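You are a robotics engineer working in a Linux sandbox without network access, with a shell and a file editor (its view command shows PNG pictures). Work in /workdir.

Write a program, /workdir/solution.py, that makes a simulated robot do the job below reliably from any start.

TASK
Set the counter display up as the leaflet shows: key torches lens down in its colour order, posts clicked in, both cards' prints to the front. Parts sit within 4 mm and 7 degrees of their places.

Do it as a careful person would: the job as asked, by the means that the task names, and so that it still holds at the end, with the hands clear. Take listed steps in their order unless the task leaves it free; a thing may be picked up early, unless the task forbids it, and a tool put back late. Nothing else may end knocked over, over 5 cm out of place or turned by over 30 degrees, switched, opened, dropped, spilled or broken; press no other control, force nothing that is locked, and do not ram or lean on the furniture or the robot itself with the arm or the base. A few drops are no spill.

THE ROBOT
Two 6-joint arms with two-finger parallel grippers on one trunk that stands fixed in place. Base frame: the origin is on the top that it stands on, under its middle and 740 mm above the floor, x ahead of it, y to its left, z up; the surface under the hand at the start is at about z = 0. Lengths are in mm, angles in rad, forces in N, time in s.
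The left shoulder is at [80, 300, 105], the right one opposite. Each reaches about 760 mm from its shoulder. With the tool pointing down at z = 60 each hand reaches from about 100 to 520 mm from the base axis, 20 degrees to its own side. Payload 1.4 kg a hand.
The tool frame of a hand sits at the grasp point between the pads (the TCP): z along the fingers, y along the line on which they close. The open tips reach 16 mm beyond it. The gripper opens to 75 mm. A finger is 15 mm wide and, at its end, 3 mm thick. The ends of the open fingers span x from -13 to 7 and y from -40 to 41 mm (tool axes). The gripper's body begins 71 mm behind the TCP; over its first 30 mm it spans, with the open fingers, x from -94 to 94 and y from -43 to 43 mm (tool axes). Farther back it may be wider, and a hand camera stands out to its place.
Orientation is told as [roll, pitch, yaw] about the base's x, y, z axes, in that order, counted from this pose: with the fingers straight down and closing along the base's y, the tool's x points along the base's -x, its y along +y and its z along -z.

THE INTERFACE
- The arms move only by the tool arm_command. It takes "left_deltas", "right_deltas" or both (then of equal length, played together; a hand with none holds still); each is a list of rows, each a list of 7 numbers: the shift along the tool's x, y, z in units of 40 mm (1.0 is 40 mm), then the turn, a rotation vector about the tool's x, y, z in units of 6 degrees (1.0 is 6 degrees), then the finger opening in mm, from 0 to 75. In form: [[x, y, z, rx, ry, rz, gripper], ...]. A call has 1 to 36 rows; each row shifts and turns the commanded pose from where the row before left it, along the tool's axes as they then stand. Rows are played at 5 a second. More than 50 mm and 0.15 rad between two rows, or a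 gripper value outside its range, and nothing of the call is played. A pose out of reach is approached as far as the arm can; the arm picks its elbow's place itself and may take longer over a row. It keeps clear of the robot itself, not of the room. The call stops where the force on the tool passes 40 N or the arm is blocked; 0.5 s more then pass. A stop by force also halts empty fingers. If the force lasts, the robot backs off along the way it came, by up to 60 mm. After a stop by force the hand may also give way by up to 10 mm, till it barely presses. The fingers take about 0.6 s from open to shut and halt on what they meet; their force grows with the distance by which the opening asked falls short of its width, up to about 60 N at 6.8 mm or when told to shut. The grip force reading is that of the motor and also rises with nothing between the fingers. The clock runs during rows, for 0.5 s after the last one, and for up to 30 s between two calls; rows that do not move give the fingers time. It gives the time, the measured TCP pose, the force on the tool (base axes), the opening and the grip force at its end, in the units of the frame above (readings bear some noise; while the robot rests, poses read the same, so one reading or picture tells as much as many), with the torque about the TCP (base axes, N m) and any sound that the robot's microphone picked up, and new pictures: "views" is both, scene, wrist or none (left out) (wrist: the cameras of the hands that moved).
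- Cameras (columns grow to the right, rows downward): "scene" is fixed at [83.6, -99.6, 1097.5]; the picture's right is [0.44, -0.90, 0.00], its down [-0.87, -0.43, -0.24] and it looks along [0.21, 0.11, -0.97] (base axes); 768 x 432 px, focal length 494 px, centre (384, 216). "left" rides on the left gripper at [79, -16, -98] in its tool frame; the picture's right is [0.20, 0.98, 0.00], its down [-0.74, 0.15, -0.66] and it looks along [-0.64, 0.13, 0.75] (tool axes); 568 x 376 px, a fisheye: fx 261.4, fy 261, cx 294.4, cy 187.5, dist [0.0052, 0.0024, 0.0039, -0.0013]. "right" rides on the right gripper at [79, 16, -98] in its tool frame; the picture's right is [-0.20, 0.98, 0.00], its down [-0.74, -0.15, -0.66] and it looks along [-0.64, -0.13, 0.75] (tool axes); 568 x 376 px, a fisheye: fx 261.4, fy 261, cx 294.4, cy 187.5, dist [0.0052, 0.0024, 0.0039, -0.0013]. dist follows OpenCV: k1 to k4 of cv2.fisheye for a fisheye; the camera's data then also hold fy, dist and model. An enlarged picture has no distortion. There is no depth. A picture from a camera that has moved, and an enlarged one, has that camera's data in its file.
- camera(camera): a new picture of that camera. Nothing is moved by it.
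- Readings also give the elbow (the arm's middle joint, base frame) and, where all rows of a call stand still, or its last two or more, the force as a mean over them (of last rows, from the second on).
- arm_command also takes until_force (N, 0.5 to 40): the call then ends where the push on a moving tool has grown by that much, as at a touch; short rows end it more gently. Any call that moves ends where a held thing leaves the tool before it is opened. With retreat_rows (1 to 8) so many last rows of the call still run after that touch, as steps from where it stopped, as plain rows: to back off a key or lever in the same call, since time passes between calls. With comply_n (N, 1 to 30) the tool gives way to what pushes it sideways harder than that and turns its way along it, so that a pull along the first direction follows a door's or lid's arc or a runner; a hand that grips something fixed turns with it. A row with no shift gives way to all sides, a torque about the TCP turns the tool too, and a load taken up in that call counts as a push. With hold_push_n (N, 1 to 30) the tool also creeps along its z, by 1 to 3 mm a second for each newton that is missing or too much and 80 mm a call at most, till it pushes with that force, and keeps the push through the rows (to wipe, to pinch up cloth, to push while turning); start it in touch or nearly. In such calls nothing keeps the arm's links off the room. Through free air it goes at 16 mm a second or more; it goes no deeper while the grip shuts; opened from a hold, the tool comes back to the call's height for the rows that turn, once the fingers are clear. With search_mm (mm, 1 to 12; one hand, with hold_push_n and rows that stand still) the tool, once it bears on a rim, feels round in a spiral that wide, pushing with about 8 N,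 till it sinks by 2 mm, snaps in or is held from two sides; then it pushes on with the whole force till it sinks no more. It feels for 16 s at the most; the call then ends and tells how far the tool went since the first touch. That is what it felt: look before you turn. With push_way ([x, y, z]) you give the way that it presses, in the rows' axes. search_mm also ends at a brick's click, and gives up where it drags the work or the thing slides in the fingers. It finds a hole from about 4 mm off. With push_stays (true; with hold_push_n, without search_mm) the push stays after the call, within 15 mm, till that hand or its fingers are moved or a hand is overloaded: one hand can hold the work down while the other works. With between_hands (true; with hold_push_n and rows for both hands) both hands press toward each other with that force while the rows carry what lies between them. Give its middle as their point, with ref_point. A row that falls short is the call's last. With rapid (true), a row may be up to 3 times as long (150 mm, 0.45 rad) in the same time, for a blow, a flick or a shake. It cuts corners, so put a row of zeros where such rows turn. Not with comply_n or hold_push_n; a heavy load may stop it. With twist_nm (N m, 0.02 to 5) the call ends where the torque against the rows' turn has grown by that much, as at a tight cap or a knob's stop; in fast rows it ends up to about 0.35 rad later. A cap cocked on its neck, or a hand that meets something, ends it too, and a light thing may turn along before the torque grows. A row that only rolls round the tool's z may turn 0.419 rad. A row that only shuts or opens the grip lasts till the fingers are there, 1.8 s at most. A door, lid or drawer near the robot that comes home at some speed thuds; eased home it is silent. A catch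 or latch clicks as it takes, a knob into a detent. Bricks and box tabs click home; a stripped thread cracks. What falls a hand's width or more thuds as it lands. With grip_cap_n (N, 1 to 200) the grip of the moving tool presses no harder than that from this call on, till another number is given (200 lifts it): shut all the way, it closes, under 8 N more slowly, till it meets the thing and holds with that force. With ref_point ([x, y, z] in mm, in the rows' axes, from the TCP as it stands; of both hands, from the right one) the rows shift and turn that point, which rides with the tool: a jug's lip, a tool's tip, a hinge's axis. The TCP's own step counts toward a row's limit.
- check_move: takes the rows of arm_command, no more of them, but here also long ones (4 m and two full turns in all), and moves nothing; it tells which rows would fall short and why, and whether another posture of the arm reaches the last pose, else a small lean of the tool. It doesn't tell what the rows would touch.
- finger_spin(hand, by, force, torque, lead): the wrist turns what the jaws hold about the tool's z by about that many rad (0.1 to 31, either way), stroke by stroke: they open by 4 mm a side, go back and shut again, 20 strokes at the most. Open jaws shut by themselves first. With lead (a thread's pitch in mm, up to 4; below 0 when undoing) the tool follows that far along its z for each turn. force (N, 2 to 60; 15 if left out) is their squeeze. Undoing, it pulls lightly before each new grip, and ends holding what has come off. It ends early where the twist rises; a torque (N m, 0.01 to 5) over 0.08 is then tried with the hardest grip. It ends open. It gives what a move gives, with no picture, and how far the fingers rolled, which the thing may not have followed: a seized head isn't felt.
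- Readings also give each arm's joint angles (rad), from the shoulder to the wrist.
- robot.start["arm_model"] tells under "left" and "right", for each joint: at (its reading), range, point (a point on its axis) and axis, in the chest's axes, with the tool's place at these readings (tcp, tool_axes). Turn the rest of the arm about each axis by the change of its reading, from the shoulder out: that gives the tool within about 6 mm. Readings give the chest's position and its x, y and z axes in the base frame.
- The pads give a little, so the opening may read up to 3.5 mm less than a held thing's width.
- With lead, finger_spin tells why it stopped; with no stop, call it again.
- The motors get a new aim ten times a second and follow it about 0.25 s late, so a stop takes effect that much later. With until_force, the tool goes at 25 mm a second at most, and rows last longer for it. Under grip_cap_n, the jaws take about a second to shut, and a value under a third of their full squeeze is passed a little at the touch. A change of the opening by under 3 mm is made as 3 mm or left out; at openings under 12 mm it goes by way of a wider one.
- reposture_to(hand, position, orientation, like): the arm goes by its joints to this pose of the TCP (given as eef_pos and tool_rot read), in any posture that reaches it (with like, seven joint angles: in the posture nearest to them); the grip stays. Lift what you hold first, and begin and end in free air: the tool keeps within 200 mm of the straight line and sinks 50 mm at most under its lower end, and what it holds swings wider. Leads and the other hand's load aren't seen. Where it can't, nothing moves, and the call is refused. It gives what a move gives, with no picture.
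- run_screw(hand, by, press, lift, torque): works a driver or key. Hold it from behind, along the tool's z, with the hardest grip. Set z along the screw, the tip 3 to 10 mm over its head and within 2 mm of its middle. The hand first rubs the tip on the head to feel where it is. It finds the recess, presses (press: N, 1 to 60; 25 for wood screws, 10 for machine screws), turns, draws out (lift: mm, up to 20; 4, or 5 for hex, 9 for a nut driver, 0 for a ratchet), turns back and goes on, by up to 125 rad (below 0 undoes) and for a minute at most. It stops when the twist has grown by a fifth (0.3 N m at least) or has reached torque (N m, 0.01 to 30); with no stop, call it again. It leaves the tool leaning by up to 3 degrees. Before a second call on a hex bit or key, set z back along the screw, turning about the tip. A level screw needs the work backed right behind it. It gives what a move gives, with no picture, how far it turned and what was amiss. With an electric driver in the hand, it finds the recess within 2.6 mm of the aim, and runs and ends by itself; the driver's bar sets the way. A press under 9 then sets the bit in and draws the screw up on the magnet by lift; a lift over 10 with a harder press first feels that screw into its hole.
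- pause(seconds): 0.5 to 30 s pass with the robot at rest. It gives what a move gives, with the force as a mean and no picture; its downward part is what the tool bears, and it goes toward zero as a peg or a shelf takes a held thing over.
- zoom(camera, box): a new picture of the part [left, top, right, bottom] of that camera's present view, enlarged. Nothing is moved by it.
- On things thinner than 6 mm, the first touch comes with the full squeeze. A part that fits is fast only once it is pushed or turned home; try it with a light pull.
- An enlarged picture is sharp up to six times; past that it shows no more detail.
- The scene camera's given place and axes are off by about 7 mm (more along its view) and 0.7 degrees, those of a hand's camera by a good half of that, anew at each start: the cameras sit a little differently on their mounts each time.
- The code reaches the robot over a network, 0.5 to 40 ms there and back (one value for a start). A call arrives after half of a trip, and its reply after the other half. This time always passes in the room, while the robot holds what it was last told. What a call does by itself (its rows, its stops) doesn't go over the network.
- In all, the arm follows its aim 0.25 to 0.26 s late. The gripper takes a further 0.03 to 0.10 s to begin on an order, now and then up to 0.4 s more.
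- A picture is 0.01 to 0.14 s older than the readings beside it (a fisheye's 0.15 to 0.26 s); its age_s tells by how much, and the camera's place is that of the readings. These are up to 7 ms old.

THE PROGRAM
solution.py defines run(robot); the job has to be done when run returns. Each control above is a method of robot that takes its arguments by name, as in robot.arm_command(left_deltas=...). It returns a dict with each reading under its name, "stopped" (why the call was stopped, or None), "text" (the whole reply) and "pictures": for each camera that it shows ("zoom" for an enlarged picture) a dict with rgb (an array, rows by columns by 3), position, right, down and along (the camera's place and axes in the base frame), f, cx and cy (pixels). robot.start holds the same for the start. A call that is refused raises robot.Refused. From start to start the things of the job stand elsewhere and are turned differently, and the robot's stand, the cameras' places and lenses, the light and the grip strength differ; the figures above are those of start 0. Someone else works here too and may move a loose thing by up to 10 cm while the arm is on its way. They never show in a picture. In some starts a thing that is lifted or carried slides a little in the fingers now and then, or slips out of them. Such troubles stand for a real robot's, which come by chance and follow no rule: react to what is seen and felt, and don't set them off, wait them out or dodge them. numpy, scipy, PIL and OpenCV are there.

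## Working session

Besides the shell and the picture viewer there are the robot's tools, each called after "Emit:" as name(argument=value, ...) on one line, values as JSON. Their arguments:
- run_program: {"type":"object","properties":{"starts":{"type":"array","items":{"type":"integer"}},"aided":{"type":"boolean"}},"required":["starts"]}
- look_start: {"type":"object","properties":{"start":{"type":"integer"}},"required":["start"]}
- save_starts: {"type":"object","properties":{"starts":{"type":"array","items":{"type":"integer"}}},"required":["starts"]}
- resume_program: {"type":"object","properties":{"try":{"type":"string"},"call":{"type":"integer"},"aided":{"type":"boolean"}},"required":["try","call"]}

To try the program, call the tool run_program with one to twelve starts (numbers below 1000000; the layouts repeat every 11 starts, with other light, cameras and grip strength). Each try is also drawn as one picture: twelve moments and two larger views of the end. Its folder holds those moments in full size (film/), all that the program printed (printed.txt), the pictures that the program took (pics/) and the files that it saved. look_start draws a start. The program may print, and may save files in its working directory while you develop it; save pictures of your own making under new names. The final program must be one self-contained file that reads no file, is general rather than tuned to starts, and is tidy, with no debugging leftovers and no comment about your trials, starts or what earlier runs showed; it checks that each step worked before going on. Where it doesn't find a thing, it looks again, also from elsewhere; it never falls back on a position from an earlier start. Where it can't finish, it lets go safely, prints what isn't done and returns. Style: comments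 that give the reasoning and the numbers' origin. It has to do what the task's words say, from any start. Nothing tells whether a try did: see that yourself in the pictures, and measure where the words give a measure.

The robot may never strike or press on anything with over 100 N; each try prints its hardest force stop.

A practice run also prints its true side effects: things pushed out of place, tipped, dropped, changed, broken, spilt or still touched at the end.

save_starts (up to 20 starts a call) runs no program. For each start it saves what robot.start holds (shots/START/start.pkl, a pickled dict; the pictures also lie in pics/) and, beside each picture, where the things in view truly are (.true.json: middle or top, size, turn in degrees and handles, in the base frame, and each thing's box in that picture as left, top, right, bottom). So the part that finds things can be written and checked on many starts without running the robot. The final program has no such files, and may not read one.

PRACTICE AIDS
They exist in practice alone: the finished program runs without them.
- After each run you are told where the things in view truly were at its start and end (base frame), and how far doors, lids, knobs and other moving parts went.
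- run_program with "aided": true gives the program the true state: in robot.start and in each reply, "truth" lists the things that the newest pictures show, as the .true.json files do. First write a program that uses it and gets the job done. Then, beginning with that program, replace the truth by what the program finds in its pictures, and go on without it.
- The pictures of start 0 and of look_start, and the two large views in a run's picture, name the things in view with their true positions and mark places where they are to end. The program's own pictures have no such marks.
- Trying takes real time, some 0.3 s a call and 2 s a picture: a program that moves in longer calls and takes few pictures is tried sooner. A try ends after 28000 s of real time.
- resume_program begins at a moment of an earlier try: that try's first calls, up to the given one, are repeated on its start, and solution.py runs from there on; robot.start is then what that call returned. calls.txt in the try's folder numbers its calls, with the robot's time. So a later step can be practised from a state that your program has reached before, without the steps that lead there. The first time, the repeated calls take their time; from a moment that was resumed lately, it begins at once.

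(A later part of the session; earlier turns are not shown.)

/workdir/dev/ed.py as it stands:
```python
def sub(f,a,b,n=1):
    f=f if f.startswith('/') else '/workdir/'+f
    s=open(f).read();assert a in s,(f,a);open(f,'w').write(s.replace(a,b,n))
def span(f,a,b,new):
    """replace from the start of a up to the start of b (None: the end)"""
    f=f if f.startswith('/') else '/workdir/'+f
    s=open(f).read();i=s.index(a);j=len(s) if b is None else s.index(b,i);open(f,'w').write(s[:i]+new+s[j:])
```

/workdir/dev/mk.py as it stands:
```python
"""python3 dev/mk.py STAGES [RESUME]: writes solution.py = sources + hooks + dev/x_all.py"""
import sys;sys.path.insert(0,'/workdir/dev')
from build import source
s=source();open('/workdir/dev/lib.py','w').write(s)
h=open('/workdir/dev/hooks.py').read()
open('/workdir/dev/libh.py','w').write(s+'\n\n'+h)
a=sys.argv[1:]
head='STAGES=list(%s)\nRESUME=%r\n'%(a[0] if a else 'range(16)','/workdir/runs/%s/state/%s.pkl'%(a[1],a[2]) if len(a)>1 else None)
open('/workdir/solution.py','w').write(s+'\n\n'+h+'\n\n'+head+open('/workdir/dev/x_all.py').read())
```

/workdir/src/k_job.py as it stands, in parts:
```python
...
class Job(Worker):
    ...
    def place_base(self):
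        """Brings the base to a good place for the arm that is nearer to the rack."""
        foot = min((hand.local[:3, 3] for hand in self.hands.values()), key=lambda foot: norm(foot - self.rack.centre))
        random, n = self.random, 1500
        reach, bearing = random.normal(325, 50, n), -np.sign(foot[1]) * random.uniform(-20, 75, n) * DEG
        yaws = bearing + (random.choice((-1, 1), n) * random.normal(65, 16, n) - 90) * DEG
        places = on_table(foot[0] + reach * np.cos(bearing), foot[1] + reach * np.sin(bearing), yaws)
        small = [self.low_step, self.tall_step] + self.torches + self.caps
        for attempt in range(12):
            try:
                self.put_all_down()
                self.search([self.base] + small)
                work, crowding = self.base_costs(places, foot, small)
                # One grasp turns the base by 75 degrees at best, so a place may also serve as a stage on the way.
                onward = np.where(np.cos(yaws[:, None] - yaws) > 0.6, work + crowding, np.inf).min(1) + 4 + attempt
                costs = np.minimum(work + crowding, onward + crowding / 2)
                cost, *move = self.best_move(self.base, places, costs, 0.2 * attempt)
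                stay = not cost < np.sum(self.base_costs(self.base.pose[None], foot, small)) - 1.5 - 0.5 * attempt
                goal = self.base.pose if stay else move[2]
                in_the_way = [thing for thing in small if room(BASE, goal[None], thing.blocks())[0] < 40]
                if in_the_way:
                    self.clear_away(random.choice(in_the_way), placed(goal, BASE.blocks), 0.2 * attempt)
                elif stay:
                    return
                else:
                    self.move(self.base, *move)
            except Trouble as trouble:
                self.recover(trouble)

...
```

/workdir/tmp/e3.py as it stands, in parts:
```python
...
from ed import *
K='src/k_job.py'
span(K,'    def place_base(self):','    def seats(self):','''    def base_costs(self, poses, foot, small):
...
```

```bash
cd /workdir; python3 - <<'E'
import sys;sys.path.insert(0,'dev')
from ed import *
sub('src/k_job.py',"# One grasp turns the base by 75 degrees at best, so a place may also serve as a stage on the way.","# One grasp may not turn the base far enough, so a place may also serve as a stage on the way.")
E
python3 dev/mk.py; echo "LIMIT=4200" >> solution.py; python3 -c "import runpy;runpy.run_path('solution.py')"; cat dev/sum.py; cat dev/mkd.py
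```

```text
"""python3 dev/sum.py RUN [STARTS...]: what went amiss in each try"""
import sys,glob,re,os
run=sys.argv[1];want=sys.argv[2:]
for d in sorted(glob.glob('/workdir/runs/%s_start*'%run),key=lambda d:int(d.split('start')[-1])):
    k=d.split('start')[-1]
    if want and k not in want: continue
    if not os.path.exists(d+'/log.txt'): print(k,'no log');continue
    L=open(d+'/log.txt').read().split('\n')
    plans=[l for l in L if ' PLAN ' in l]
    steps={s:sum(' %s cost'%s in l for l in plans) for s in('take','set in','hand over','lay down')}
    print('== start',k,'layout',int(k)%11,[l for l in L if l.startswith('[')][-1].split(']')[0]+']',steps,'unseen',sum('UNSEEN' in l for l in L),'clear',sum('> clear_away' in l for l in L))
    for l in L:
        if 'SAY' in l or 'lower False' in l or '> lose' in l or 'Traceback' in l or ('>>' in l and 'click' not in l and 'snap' not in l) or re.search(r'< (survey|read_leaflet|complete|return_rack|place_base)',l): print('   ',l[:190])
"""python3 dev/mkd.py STAGES DROPS CHANCE: the practice build with injected drops"""
import sys,subprocess
subprocess.run(['python3','/workdir/dev/mk.py',sys.argv[1]])
open('/workdir/solution.py','a').write('\nDROPS=%r\nCHANCE=%s\n'%(sys.argv[2].split(','),sys.argv[3])+open('/workdir/dev/x_drop.py').read())
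```

Emit:
run_program(starts=[143,144,145,146,147,148,149,150,151,152,153,159], aided=true)

```text
start 143: the program ran to its end; ended at 1186 s after 816 calls; force stops 0; side effects: none; picture: runs/038_start143/film.png
truly, at the start (base frame, mm): display base middle [355.0, -84.0, 15.0], turned 93.0 degrees; low step middle [602.0, -240.0, 12.0], turned 94.0 degrees; key torch middle [373.0, 182.0, 11.0], turned 66.0 degrees; key torch middle [186.0, 28.0, 11.0], turned 61.0 degrees; key torch middle [480.0, 201.0, 11.0], turned 98.0 degrees; key torch middle [259.0, 244.0, 11.0], turned 87.0 degrees; tall step middle [206.0, -347.0, 24.0], turned -81.0 degrees; key torch middle [262.0, 103.0, 11.0], turned 89.0 degrees; key torch middle [394.0, 289.0, 11.0], turned 69.0 degrees; key torch middle [233.0, 332.0, 11.0], turned 88.0 degrees; key torch middle [408.0, 95.0, 11.0], turned 95.0 degrees; post cap middle [479.0, -34.0, 8.0], turned -23.0 degrees; post cap middle [181.0, 134.0, 8.0], turned -72.0 degrees; header card middle [466.0, -356.0, 36.0], turned -82.0 degrees; price card middle [415.0, -363.0, 23.0], turned -82.0 degrees; display post middle [401.0, -264.0, 84.0], turned -82.0 degrees
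truly, at the end (base frame, mm): display base middle [305.0, -106.0, 15.0], turned 21.0 degrees; low step middle [316.0, -133.0, 22.0], turned -159.0 degrees; key torch middle [320.0, -77.0, 74.0], turned 20.0 degrees; key torch middle [293.0, -141.0, 50.0], turned 20.0 degrees; key torch middle [338.0, -124.0, 50.0], turned 21.0 degrees; key torch middle [275.0, -95.0, 74.0], turned 21.0 degrees; tall step middle [298.0, -87.0, 34.0], turned 22.0 degrees; key torch middle [230.0, -113.0, 74.0], turned 21.0 degrees; key torch middle [383.0, -106.0, 50.0], turned 20.0 degrees; key torch middle [249.0, -158.0, 50.0], turned 20.0 degrees; key torch middle [364.0, -60.0, 74.0], turned 21.0 degrees; post cap middle [377.0, -15.0, 165.0], turned 21.0 degrees; post cap middle [190.0, -87.0, 165.0], turned -159.0 degrees; header card middle [284.0, -51.0, 125.0], turned 21.0 degrees; price card middle [328.0, -165.0, 27.0], turned 21.0 degrees; display post middle [191.0, -88.0, 88.0], turned 21.0 degrees
The display is set up.
real 1930 s; misses 0.4/0 0.3/0 0.7/1 0.7/2 0.7/1 0.7/1 0.8/0 0.5/1 0.5/2 0.6/2 0.1/0 0.1/0 0.5/0 0.6/0 0.4/0 0.6/0

start 144: the program ran to its end; ended at 1300 s after 852 calls; force stops 0; side effects: none; picture: runs/038_start144/film.png
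truly, at the start (base frame, mm): display base middle [362.0, -108.0, 15.0], turned 4.0 degrees; low step middle [107.0, -107.0, 12.0], turned -86.0 degrees; key torch middle [478.0, 150.0, 11.0], turned 90.0 degrees; key torch middle [186.0, 78.0, 11.0], turned 93.0 degrees; key torch middle [406.0, 331.0, 11.0], turned 71.0 degrees; key torch middle [195.0, 231.0, 11.0], turned 60.0 degrees; tall step middle [220.0, -460.0, 24.0], turned -103.0 degrees; key torch middle [290.0, 183.0, 11.0], turned 69.0 degrees; key torch middle [414.0, 254.0, 11.0], turned 75.0 degrees; key torch middle [299.0, 342.0, 11.0], turned 35.0 degrees; key torch middle [485.0, 37.0, 11.0], turned 107.0 degrees; post cap middle [480.0, 284.0, 8.0], turned 47.0 degrees; post cap middle [311.0, 57.0, 8.0], turned -121.0 degrees; header card middle [586.0, -257.0, 36.0], turned -92.0 degrees; price card middle [534.0, -256.0, 23.0], turned -92.0 degrees; display post middle [537.0, -156.0, 84.0], turned -92.0 degrees
truly, at the end (base frame, mm): display base middle [339.0, -150.0, 15.0], turned -2.0 degrees; low step middle [338.0, -179.0, 22.0], turned -2.0 degrees; key torch middle [364.0, -129.0, 74.0], turned -3.0 degrees; key torch middle [314.0, -178.0, 50.0], turned -2.0 degrees; key torch middle [362.0, -180.0, 50.0], turned -2.0 degrees; key torch middle [316.0, -128.0, 74.0], turned -4.0 degrees; tall step middle [340.0, -129.0, 34.0], turned -2.0 degrees; key torch middle [268.0, -126.0, 74.0], turned -2.0 degrees; key torch middle [411.0, -181.0, 50.0], turned -3.0 degrees; key torch middle [266.0, -177.0, 50.0], turned -3.0 degrees; key torch middle [412.0, -131.0, 74.0], turned -3.0 degrees; post cap middle [441.0, -94.0, 165.0], turned 178.0 degrees; post cap middle [241.0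, -88.0, 165.0], turned -2.0 degrees; header card middle [341.0, -91.0, 125.0], turned -2.0 degrees; price card middle [338.0, -214.0, 27.0], turned -2.0 degrees; display post middle [241.0, -89.0, 88.0], turned -2.0 degrees
The display is set up.
real 2151 s; misses 0.3/0 0.5/0 0.5/1 0.4/1 0.3/1 0.6/1 0.8/1 0.6/0 0.5/0 0.5/1 0.1/0 0.1/0 0.4/0 0.3/1 0.3/0 0.7/0

start 145: the program ran to its end; ended at 1399 s after 961 calls; force stops 0; side effects: none; picture: runs/038_start145/film.png
truly, at the start (base frame, mm): display base middle [269.0, -273.0, 15.0], turned -12.0 degrees; low step middle [99.0, -493.0, 12.0], turned -46.0 degrees; key torch middle [418.0, -14.0, 11.0], turned 77.0 degrees; key torch middle [280.0, -130.0, 11.0], turned 101.0 degrees; key torch middle [384.0, 110.0, 11.0], turned 71.0 degrees; key torch middle [254.0, 39.0, 11.0], turned 77.0 degrees; tall step middle [432.0, -525.0, 24.0], turned -66.0 degrees; key torch middle [157.0, -66.0, 11.0], turned 98.0 degrees; key torch middle [407.0, 47.0, 11.0], turned 81.0 degrees; key torch middle [206.0, 118.0, 11.0], turned 95.0 degrees; key torch middle [385.0, -117.0, 11.0], turned 108.0 degrees; post cap middle [301.0, 196.0, 8.0], turned 16.0 degrees; post cap middle [452.0, 111.0, 8.0], turned 66.0 degrees; header card middle [581.0, -475.0, 36.0], turned -93.0 degrees; price card middle [529.0, -472.0, 23.0], turned -93.0 degrees; display post middle [534.0, -372.0, 84.0], turned -93.0 degrees
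truly, at the end (base frame, mm): display base middle [346.0, -283.0, 15.0], turned -6.0 degrees; low step middle [343.0, -313.0, 22.0], turned 174.0 degrees; key torch middle [373.0, -266.0, 74.0], turned -7.0 degrees; key torch middle [320.0, -310.0, 50.0], turned -6.0 degrees; key torch middle [367.0, -316.0, 50.0], turned -7.0 degrees; key torch middle [325.0, -261.0, 74.0], turned -7.0 degrees; tall step middle [348.0, -263.0, 34.0], turned -6.0 degrees; key torch middle [277.0, -256.0, 74.0], turned -6.0 degrees; key torch middle [415.0, -321.0, 50.0], turned -8.0 degrees; key torch middle [272.0, -306.0, 50.0], turned -6.0 degrees; key torch middle [421.0, -271.0, 74.0], turned -7.0 degrees; post cap middle [452.0, -235.0, 165.0], turned -6.0 degrees; post cap middle [253.0, -214.0, 165.0], turned -6.0 degrees; header card middle [353.0, -225.0, 125.0], turned -6.0 degrees; price card middle [340.0, -347.0, 27.0], turned -6.0 degrees; display post middle [253.0, -214.0, 88.0], turned -6.0 degrees
The display is set up.
real 2222 s; misses 1.4/1 0.5/0 0.4/2 0.6/2 0.6/2 0.8/1 0.6/2 0.4/3 0.4/2 1.0/2 0.2/0 0.1/0 0.3/0 0.4/0 0.4/0 0.8/0

start 146: the program ran to its end; ended at 1078 s after 757 calls; force stops 0; side effects: none; picture: runs/038_start146/film.png
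truly, at the start (base frame, mm): display base middle [278.0, -273.0, 15.0], turned -54.0 degrees; low step middle [569.0, -508.0, 12.0], turned 91.0 degrees; key torch middle [384.0, -24.0, 11.0], turned 74.0 degrees; key torch middle [284.0, -87.0, 11.0], turned 84.0 degrees; key torch middle [469.0, 136.0, 11.0], turned 32.0 degrees; key torch middle [164.0, 26.0, 11.0], turned 69.0 degrees; tall step middle [171.0, -471.0, 24.0], turned -178.0 degrees; key torch middle [283.0, 18.0, 11.0], turned 61.0 degrees; key torch middle [469.0, -29.0, 11.0], turned 89.0 degrees; key torch middle [335.0, 132.0, 11.0], turned 47.0 degrees; key torch middle [406.0, -95.0, 11.0], turned 84.0 degrees; post cap middle [100.0, -105.0, 8.0], turned 120.0 degrees; post cap middle [483.0, -137.0, 8.0], turned -82.0 degrees; header card middle [463.0, -568.0, 36.0], turned -94.0 degrees; price card middle [411.0, -564.0, 23.0], turned -94.0 degrees; display post middle [418.0, -465.0, 84.0], turned -94.0 degrees
truly, at the end (base frame, mm): display base middle [326.0, -261.0, 15.0], turned -13.0 degrees; low step middle [320.0, -289.0, 22.0], turned 167.0 degrees; key torch middle [354.0, -246.0, 74.0], turned -14.0 degrees; key torch middle [297.0, -284.0, 50.0], turned -14.0 degrees; key torch middle [344.0, -295.0, 50.0], turned -14.0 degrees; key torch middle [390.0, -306.0, 50.0], turned -13.0 degrees; tall step middle [331.0, -240.0, 34.0], turned 167.0 degrees; key torch middle [261.0, -225.0, 74.0], turned -13.0 degrees; key torch middle [308.0, -236.0, 74.0], turned -13.0 degrees; key torch middle [250.0, -273.0, 50.0], turned -15.0 degrees; key torch middle [401.0, -257.0, 74.0], turned -14.0 degrees; post cap middle [242.0, -181.0, 165.0], turned 168.0 degrees; post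 cap middle [436.0, -225.0, 165.0], turned 168.0 degrees; header card middle [340.0, -203.0, 125.0], turned -13.0 degrees; price card middle [311.0, -321.0, 27.0], turned -13.0 degrees; display post middle [241.0, -181.0, 88.0], turned -13.0 degrees
The display is set up.
real 1731 s; misses 0.8/0 0.3/0 0.5/1 0.9/2 0.9/1 0.4/1 0.5/1 0.9/2 0.2/2 0.7/2 0.1/0 0.1/0 0.7/0 0.6/0 0.4/0 0.8/0

start 147: the program ran to its end; ended at 1570 s after 999 calls; force stops 0; side effects: none; picture: runs/038_start147/film.png
truly, at the start (base frame, mm): display base middle [182.0, 107.0, 15.0], turned 83.0 degrees; low step middle [261.0, -107.0, 12.0], turned -20.0 degrees; key torch middle [406.0, 386.0, 11.0], turned 75.0 degrees; key torch middle [382.0, 200.0, 11.0], turned 82.0 degrees; key torch middle [401.0, 516.0, 11.0], turned 63.0 degrees; key torch middle [194.0, 345.0, 11.0], turned 71.0 degrees; tall step middle [398.0, 60.0, 24.0], turned -158.0 degrees; key torch middle [287.0, 396.0, 11.0], turned 92.0 degrees; key torch middle [385.0, 448.0, 11.0], turned 81.0 degrees; key torch middle [206.0, 487.0, 11.0], turned 75.0 degrees; key torch middle [403.0, 316.0, 11.0], turned 59.0 degrees; post cap middle [572.0, 38.0, 8.0], turned 120.0 degrees; post cap middle [233.0, 570.0, 8.0], turned 64.0 degrees; header card middle [489.0, -168.0, 36.0], turned -90.0 degrees; price card middle [437.0, -169.0, 23.0], turned -90.0 degrees; display post middle [437.0, -69.0, 84.0], turned -90.0 degrees
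truly, at the end (base frame, mm): display base middle [259.0, -139.0, 15.0], turned 3.0 degrees; low step middle [269.0, -166.0, 24.0], turned -176.0 degrees; key torch middle [282.0, -116.0, 74.0], turned 3.0 degrees; key torch middle [330.0, -112.0, 74.0], turned 2.0 degrees; key torch middle [292.0, -164.0, 53.0], turned 3.0 degrees; key torch middle [234.0, -118.0, 74.0], turned 2.0 degrees; tall step middle [258.0, -117.0, 34.0], turned -177.0 degrees; key torch middle [186.0, -121.0, 74.0], turned 2.0 degrees; key torch middle [340.0, -162.0, 54.0], turned 3.0 degrees; key torch middle [196.0, -170.0, 50.0], turned 2.0 degrees; key torch middle [244.0, -168.0, 52.0], turned 3.0 degrees; post cap middle [156.0, -85.0, 165.0], turned 3.0 degrees; post cap middle [355.0, -74.0, 165.0], turned 3.0 degrees; header card middle [255.0, -79.0, 125.0], turned 4.0 degrees; price card middle [262.0, -201.0, 27.0], turned 3.0 degrees; display post middle [156.0, -86.0, 88.0], turned 3.0 degrees
Not in place: low step
real 2694 s; misses 8.6/2 0.8/0 0.7/1 0.6/1 0.6/1 0.5/1 0.7/1 0.6/2 0.3/1 0.8/2 0.1/1 0.1/0 0.5/1 0.4/1 0.4/0 0.6/1

start 148: the program ran to its end; ended at 1839 s after 1203 calls; force stops 1, the hardest at 40 N; side effects: none; picture: runs/038_start148/film.png
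truly, at the start (base frame, mm): display base middle [261.0, -278.0, 15.0], turned -126.0 degrees; low step middle [145.0, -503.0, 12.0], turned -33.0 degrees; key torch middle [413.0, -17.0, 11.0], turned 75.0 degrees; key torch middle [303.0, -100.0, 11.0], turned 79.0 degrees; key torch middle [411.0, 154.0, 11.0], turned 48.0 degrees; key torch middle [285.0, 48.0, 11.0], turned 81.0 degrees; tall step middle [347.0, -541.0, 24.0], turned -97.0 degrees; key torch middle [291.0, -27.0, 11.0], turned 76.0 degrees; key torch middle [372.0, 81.0, 11.0], turned 79.0 degrees; key torch middle [187.0, 67.0, 11.0], turned 61.0 degrees; key torch middle [399.0, -101.0, 11.0], turned 74.0 degrees; post cap middle [440.0, -253.0, 8.0], turned -86.0 degrees; post cap middle [122.0, -89.0, 8.0], turned 95.0 degrees; header card middle [534.0, -541.0, 36.0], turned -61.0 degrees; price card middle [488.0, -566.0, 23.0], turned -61.0 degrees; display post middle [440.0, -478.0, 84.0], turned -61.0 degrees
truly, at the end (base frame, mm): display base middle [306.0, -308.0, 15.0], turned -10.0 degrees; low step middle [301.0, -332.0, 24.0], turned 170.0 degrees; key torch middle [333.0, -290.0, 74.0], turned -11.0 degrees; key torch middle [276.0, -332.0, 52.0], turned -13.0 degrees; key torch middle [325.0, -341.0, 52.0], turned -12.0 degrees; key torch middle [285.0, -282.0, 74.0], turned -13.0 degrees; tall step middle [309.0, -286.0, 34.0], turned 170.0 degrees; key torch middle [238.0, -273.0, 74.0], turned -11.0 degrees; key torch middle [371.0, -350.0, 52.0], turned -12.0 degrees; key torch middle [230.0, -324.0, 52.0], turned -12.0 degrees; key torch middle [380.0, -299.0, 74.0], turned -11.0 degrees; post cap middle [415.0, -268.0, 165.0], turned 169.0 degrees; post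 cap middle [218.0, -231.0, 165.0], turned -11.0 degrees; header card middle [317.0, -250.0, 125.0], turned -11.0 degrees; price card middle [295.0, -369.0, 27.0], turned -11.0 degrees; display post middle [218.0, -231.0, 88.0], turned -11.0 degrees
Not in place: low step
real 2821 s; misses 4.6/8 1.0/0 0.9/2 0.4/1 0.6/1 0.6/1 0.7/1 0.5/1 0.5/1 0.6/1 0.2/0 0.2/0 0.3/1 0.5/0 0.4/1 1.1/1

start 149: the program ran to its end; ended at 1274 s after 837 calls; force stops 0; side effects: none; picture: runs/038_start149/film.png
truly, at the start (base frame, mm): display base middle [358.0, -270.0, 15.0], turned 164.0 degrees; low step middle [138.0, -498.0, 12.0], turned 130.0 degrees; key torch middle [369.0, -13.0, 11.0], turned 83.0 degrees; key torch middle [281.0, -110.0, 11.0], turned 71.0 degrees; key torch middle [408.0, 148.0, 11.0], turned 96.0 degrees; key torch middle [225.0, 41.0, 11.0], turned 81.0 degrees; tall step middle [349.0, -521.0, 24.0], turned 68.0 degrees; key torch middle [264.0, -33.0, 11.0], turned 84.0 degrees; key torch middle [468.0, 13.0, 11.0], turned 98.0 degrees; key torch middle [337.0, 68.0, 11.0], turned 74.0 degrees; key torch middle [385.0, -118.0, 11.0], turned 102.0 degrees; post cap middle [129.0, -225.0, 8.0], turned 156.0 degrees; post cap middle [383.0, 246.0, 8.0], turned 77.0 degrees; header card middle [539.0, -538.0, 36.0], turned -103.0 degrees; price card middle [489.0, -526.0, 23.0], turned -103.0 degrees; display post middle [512.0, -429.0, 84.0], turned -103.0 degrees
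truly, at the end (base frame, mm): display base middle [355.0, -284.0, 15.0], turned -165.0 degrees; low step middle [348.0, -256.0, 22.0], turned -165.0 degrees; key torch middle [337.0, -310.0, 74.0], turned -165.0 degrees; key torch middle [291.0, -323.0, 74.0], turned -166.0 degrees; key torch middle [324.0, -263.0, 50.0], turned -165.0 degrees; key torch middle [279.0, -276.0, 50.0], turned -166.0 degrees; tall step middle [361.0, -304.0, 34.0], turned 15.0 degrees; key torch middle [430.0, -286.0, 74.0], turned -166.0 degrees; key torch middle [384.0, -298.0, 74.0], turned -166.0 degrees; key torch middle [417.0, -238.0, 50.0], turned -166.0 degrees; key torch middle [371.0, -250.0, 50.0], turned -165.0 degrees; post cap middle [467.0, -314.0, 165.0], turned 15.0 degrees; post cap middle [274.0, -367.0, 165.0], turned 15.0 degrees; header card middle [371.0, -340.0, 125.0], turned -165.0 degrees; price card middle [338.0, -223.0, 27.0], turned -165.0 degrees; display post middle [467.0, -314.0, 88.0], turned -164.0 degrees
The display is set up.
real 2019 s; misses 0.4/0 0.3/0 1.2/2 0.7/1 0.5/1 0.6/1 0.6/1 0.6/2 0.6/1 0.7/1 0.1/1 0.0/0 0.6/0 0.5/0 0.5/0 0.7/0

start 150: the program ran to its end; ended at 1257 s after 848 calls; force stops 0; side effects: none; picture: runs/038_start150/film.png
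truly, at the start (base frame, mm): display base middle [270.0, -238.0, 15.0], turned -92.0 degrees; low step middle [29.0, -484.0, 12.0], turned -54.0 degrees; key torch middle [421.0, -8.0, 11.0], turned 89.0 degrees; key torch middle [123.0, -103.0, 11.0], turned 96.0 degrees; key torch middle [422.0, 186.0, 11.0], turned 89.0 degrees; key torch middle [127.0, 22.0, 11.0], turned 112.0 degrees; tall step middle [275.0, -489.0, 24.0], turned -68.0 degrees; key torch middle [240.0, 1.0, 11.0], turned 89.0 degrees; key torch middle [328.0, 139.0, 11.0], turned 46.0 degrees; key torch middle [165.0, 196.0, 11.0], turned 96.0 degrees; key torch middle [327.0, -55.0, 11.0], turned 54.0 degrees; post cap middle [437.0, 74.0, 8.0], turned 68.0 degrees; post cap middle [451.0, -163.0, 8.0], turned 35.0 degrees; header card middle [480.0, -437.0, 36.0], turned -116.0 degrees; price card middle [434.0, -415.0, 23.0], turned -116.0 degrees; display post middle [478.0, -325.0, 84.0], turned -116.0 degrees
truly, at the end (base frame, mm): display base middle [309.0, -266.0, 15.0], turned -27.0 degrees; low step middle [296.0, -291.0, 22.0], turned -27.0 degrees; key torch middle [340.0, -259.0, 74.0], turned -28.0 degrees; key torch middle [275.0, -281.0, 50.0], turned -28.0 degrees; key torch middle [318.0, -303.0, 50.0], turned -28.0 degrees; key torch middle [297.0, -237.0, 74.0], turned -30.0 degrees; tall step middle [319.0, -248.0, 34.0], turned -27.0 degrees; key torch middle [255.0, -215.0, 74.0], turned -28.0 degrees; key torch middle [361.0, -324.0, 50.0], turned -29.0 degrees; key torch middle [233.0, -259.0, 50.0], turned -29.0 degrees; key torch middle [383.0, -281.0, 74.0], turned -29.0 degrees; post cap middle [425.0, -260.0, 165.0], turned -27.0 degrees; post cap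 middle [247.0, -168.0, 165.0], turned 153.0 degrees; header card middle [336.0, -213.0, 125.0], turned -27.0 degrees; price card middle [280.0, -323.0, 27.0], turned -27.0 degrees; display post middle [247.0, -168.0, 88.0], turned -27.0 degrees
The display is set up.
real 2149 s; misses 0.9/0 0.7/0 0.6/1 0.5/1 0.6/1 0.6/1 0.6/2 0.5/2 0.6/3 0.6/0 0.0/0 0.1/0 0.6/0 0.3/0 0.3/0 0.9/0

start 151: the program ran to its end; ended at 1325 s after 853 calls; force stops 0; side effects: none; picture: runs/038_start151/film.png
truly, at the start (base frame, mm): display base middle [288.0, -79.0, 15.0], turned 169.0 degrees; low step middle [171.0, -371.0, 12.0], turned -87.0 degrees; key torch middle [361.0, 180.0, 11.0], turned 81.0 degrees; key torch middle [122.0, 70.0, 11.0], turned 46.0 degrees; key torch middle [324.0, 327.0, 11.0], turned 65.0 degrees; key torch middle [163.0, 242.0, 11.0], turned 75.0 degrees; tall step middle [244.0, -401.0, 24.0], turned 88.0 degrees; key torch middle [229.0, 96.0, 11.0], turned 97.0 degrees; key torch middle [443.0, 155.0, 11.0], turned 82.0 degrees; key torch middle [226.0, 346.0, 11.0], turned 59.0 degrees; key torch middle [318.0, 58.0, 11.0], turned 95.0 degrees; post cap middle [384.0, 255.0, 8.0], turned 169.0 degrees; post cap middle [426.0, 62.0, 8.0], turned 149.0 degrees; header card middle [421.0, -399.0, 36.0], turned -114.0 degrees; price card middle [373.0, -378.0, 23.0], turned -114.0 degrees; display post middle [414.0, -287.0, 84.0], turned -114.0 degrees
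truly, at the end (base frame, mm): display base middle [353.0, -149.0, 15.0], turned -132.0 degrees; low step middle [332.0, -130.0, 22.0], turned 48.0 degrees; key torch middle [353.0, -181.0, 74.0], turned -133.0 degrees; key torch middle [347.0, -113.0, 50.0], turned -132.0 degrees; key torch middle [316.0, -148.0, 50.0], turned -133.0 degrees; key torch middle [283.0, -183.0, 50.0], turned -133.0 degrees; tall step middle [369.0, -163.0, 34.0], turned -132.0 degrees; key torch middle [417.0, -110.0, 74.0], turned -133.0 degrees; key torch middle [385.0, -145.0, 74.0], turned -133.0 degrees; key torch middle [380.0, -77.0, 50.0], turned -133.0 degrees; key torch middle [322.0, -217.0, 74.0], turned -134.0 degrees; post cap middle [330.0, -263.0, 165.0], turned 48.0 degrees; post cap middle [464.0, -114.0, 165.0], turned -133.0 degrees; header card middle [397.0, -188.0, 125.0], turned -132.0 degrees; price card middle [307.0, -107.0, 27.0], turned -132.0 degrees; display post middle [464.0, -114.0, 88.0], turned -132.0 degrees
The display is set up.
real 2207 s; misses 0.4/0 0.5/0 0.6/1 0.3/1 0.5/1 0.6/0 0.8/1 0.5/2 0.6/2 0.9/1 0.1/0 0.1/0 0.6/1 0.3/1 0.2/0 0.6/0

start 152: the program ran to its end; ended at 1294 s after 860 calls; force stops 0; side effects: none; picture: runs/038_start152/film.png
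truly, at the start (base frame, mm): display base middle [385.0, 217.0, 15.0], turned -85.0 degrees; low step middle [140.0, 146.0, 12.0], turned -152.0 degrees; key torch middle [240.0, 392.0, 11.0], turned 104.0 degrees; key torch middle [409.0, 624.0, 11.0], turned 107.0 degrees; key torch middle [277.0, 543.0, 11.0], turned 80.0 degrees; tall step middle [239.0, -143.0, 24.0], turned -40.0 degrees; key torch middle [238.0, 472.0, 11.0], turned 96.0 degrees; key torch middle [380.0, 548.0, 11.0], turned 79.0 degrees; key torch middle [309.0, 652.0, 11.0], turned 91.0 degrees; key torch middle [363.0, 409.0, 11.0], turned 86.0 degrees; post cap middle [209.0, 313.0, 8.0], turned 92.0 degrees; post cap middle [220.0, 607.0, 8.0], turned 128.0 degrees; header card middle [521.0, -47.0, 36.0], turned -70.0 degrees; price card middle [472.0, -65.0, 23.0], turned -70.0 degrees; display post middle [437.0, 29.0, 84.0], turned -70.0 degrees; display post middle [506.0, -158.0, 84.0], turned -70.0 degrees
truly, at the end (base frame, mm): display base middle [257.0, -64.0, 15.0], turned -95.0 degrees; low step middle [229.0, -62.0, 22.0], turned 85.0 degrees; key torch middle [276.0, -89.0, 74.0], turned -95.0 degrees; key torch middle [272.0, -137.0, 74.0], turned -96.0 degrees; key torch middle [226.0, -86.0, 50.0], turned -96.0 degrees; key torch middle [280.0, -42.0, 74.0], turned -96.0 degrees; tall step middle [278.0, -65.0, 34.0], turned 85.0 degrees; key torch middle [283.0, 7.0, 74.0], turned -95.0 degrees; key torch middle [223.0, -134.0, 50.0], turned -96.0 degrees; key torch middle [234.0, 9.0, 50.0], turned -96.0 degrees; key torch middle [230.0, -39.0, 50.0], turned -96.0 degrees; post cap middle [324.0, 31.0, 165.0], turned -95.0 degrees; post cap middle [308.0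, -168.0, 165.0], turned -95.0 degrees; header card middle [316.0, -70.0, 125.0], turned -95.0 degrees; price card middle [194.0, -60.0, 27.0], turned -95.0 degrees; display post middle [324.0, 31.0, 88.0], turned -95.0 degrees
The display is set up.
real 2210 s; misses 0.4/0 0.6/1 0.7/1 1.0/1 0.4/1 0.8/2 0.7/1 1.1/1 0.9/1 0.8/1 0.2/0 0.0/0 0.2/0 0.4/0 0.4/0 0.6/0

start 153: the program ran to its end; ended at 1304 s after 877 calls; force stops 0; side effects: none; picture: runs/038_start153/film.png
truly, at the start (base frame, mm): display base middle [340.0, -273.0, 15.0], turned 27.0 degrees; low step middle [80.0, -477.0, 12.0], turned 159.0 degrees; key torch middle [389.0, -13.0, 11.0], turned 79.0 degrees; key torch middle [265.0, -100.0, 11.0], turned 69.0 degrees; key torch middle [413.0, 156.0, 11.0], turned 100.0 degrees; key torch middle [287.0, 39.0, 11.0], turned 77.0 degrees; tall step middle [355.0, -537.0, 24.0], turned -116.0 degrees; key torch middle [269.0, -25.0, 11.0], turned 73.0 degrees; key torch middle [447.0, 64.0, 11.0], turned 77.0 degrees; key torch middle [280.0, 107.0, 11.0], turned 77.0 degrees; key torch middle [401.0, -106.0, 11.0], turned 89.0 degrees; post cap middle [151.0, 85.0, 8.0], turned 50.0 degrees; post cap middle [153.0, -76.0, 8.0], turned 133.0 degrees; header card middle [610.0, -525.0, 36.0], turned -109.0 degrees; price card middle [561.0, -508.0, 23.0], turned -109.0 degrees; display post middle [593.0, -414.0, 84.0], turned -109.0 degrees
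truly, at the end (base frame, mm): display base middle [376.0, -297.0, 15.0], turned -21.0 degrees; low step middle [366.0, -323.0, 22.0], turned -21.0 degrees; key torch middle [407.0, -286.0, 74.0], turned -22.0 degrees; key torch middle [344.0, -315.0, 50.0], turned -23.0 degrees; key torch middle [388.0, -332.0, 50.0], turned -22.0 degrees; key torch middle [362.0, -269.0, 74.0], turned -23.0 degrees; tall step middle [385.0, -277.0, 34.0], turned 159.0 degrees; key torch middle [318.0, -251.0, 74.0], turned -22.0 degrees; key torch middle [433.0, -349.0, 50.0], turned -22.0 degrees; key torch middle [299.0, -297.0, 50.0], turned -22.0 degrees; key torch middle [451.0, -304.0, 74.0], turned -23.0 degrees; post cap middle [491.0, -278.0, 165.0], turned -21.0 degrees; post cap middle [305.0, -206.0, 165.0], turned -21.0 degrees; header card middle [398.0, -241.0, 125.0], turned -21.0 degrees; price card middle [354.0, -356.0, 27.0], turned -21.0 degrees; display post middle [305.0, -206.0, 88.0], turned -21.0 degrees
The display is set up.
real 2110 s; misses 0.3/0 0.4/0 0.6/1 0.4/1 0.4/1 0.5/1 0.4/1 0.5/1 0.6/1 0.7/1 0.1/0 0.0/0 0.5/0 0.2/0 0.2/0 0.4/0

start 159: the program ran to its end; ended at 1304 s after 821 calls; force stops 0; side effects: none; picture: runs/038_start159/film.png
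truly, at the start (base frame, mm): display base middle [261.0, -278.0, 15.0], turned -126.0 degrees; low step middle [145.0, -503.0, 12.0], turned -33.0 degrees; key torch middle [413.0, -17.0, 11.0], turned 75.0 degrees; key torch middle [303.0, -100.0, 11.0], turned 79.0 degrees; key torch middle [411.0, 154.0, 11.0], turned 48.0 degrees; key torch middle [285.0, 48.0, 11.0], turned 81.0 degrees; tall step middle [347.0, -541.0, 24.0], turned -97.0 degrees; key torch middle [291.0, -27.0, 11.0], turned 76.0 degrees; key torch middle [372.0, 81.0, 11.0], turned 79.0 degrees; key torch middle [187.0, 67.0, 11.0], turned 61.0 degrees; key torch middle [399.0, -101.0, 11.0], turned 74.0 degrees; post cap middle [440.0, -253.0, 8.0], turned -86.0 degrees; post cap middle [122.0, -89.0, 8.0], turned 95.0 degrees; header card middle [534.0, -541.0, 36.0], turned -61.0 degrees; price card middle [488.0, -566.0, 23.0], turned -61.0 degrees; display post middle [440.0, -478.0, 84.0], turned -61.0 degrees
truly, at the end (base frame, mm): display base middle [291.0, -306.0, 15.0], turned -148.0 degrees; low step middle [276.0, -282.0, 22.0], turned 32.0 degrees; key torch middle [282.0, -336.0, 74.0], turned -149.0 degrees; key torch middle [241.0, -361.0, 74.0], turned -149.0 degrees; key torch middle [256.0, -294.0, 50.0], turned -149.0 degrees; key torch middle [322.0, -311.0, 74.0], turned -149.0 degrees; tall step middle [302.0, -323.0, 34.0], turned 32.0 degrees; key torch middle [363.0, -286.0, 74.0], turned -150.0 degrees; key torch middle [215.0, -320.0, 50.0], turned -149.0 degrees; key torch middle [337.0, -243.0, 50.0], turned -149.0 degrees; key torch middle [297.0, -269.0, 50.0], turned -150.0 degrees; post cap middle [407.0, -304.0, 165.0], turned -149.0 degrees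; post cap middle [237.0, -409.0, 165.0], turned 31.0 degrees; header card middle [322.0, -356.0, 125.0], turned -148.0 degrees; price card middle [258.0, -252.0, 27.0], turned -148.0 degrees; display post middle [407.0, -303.0, 88.0], turned 31.0 degrees
The display is set up.
real 2053 s; misses 1.1/0 1.0/1 0.4/1 0.4/2 0.7/2 0.7/1 0.8/2 0.6/1 0.5/1 0.4/2 0.1/0 0.2/1 0.4/0 0.4/0 0.6/0 0.4/0
```

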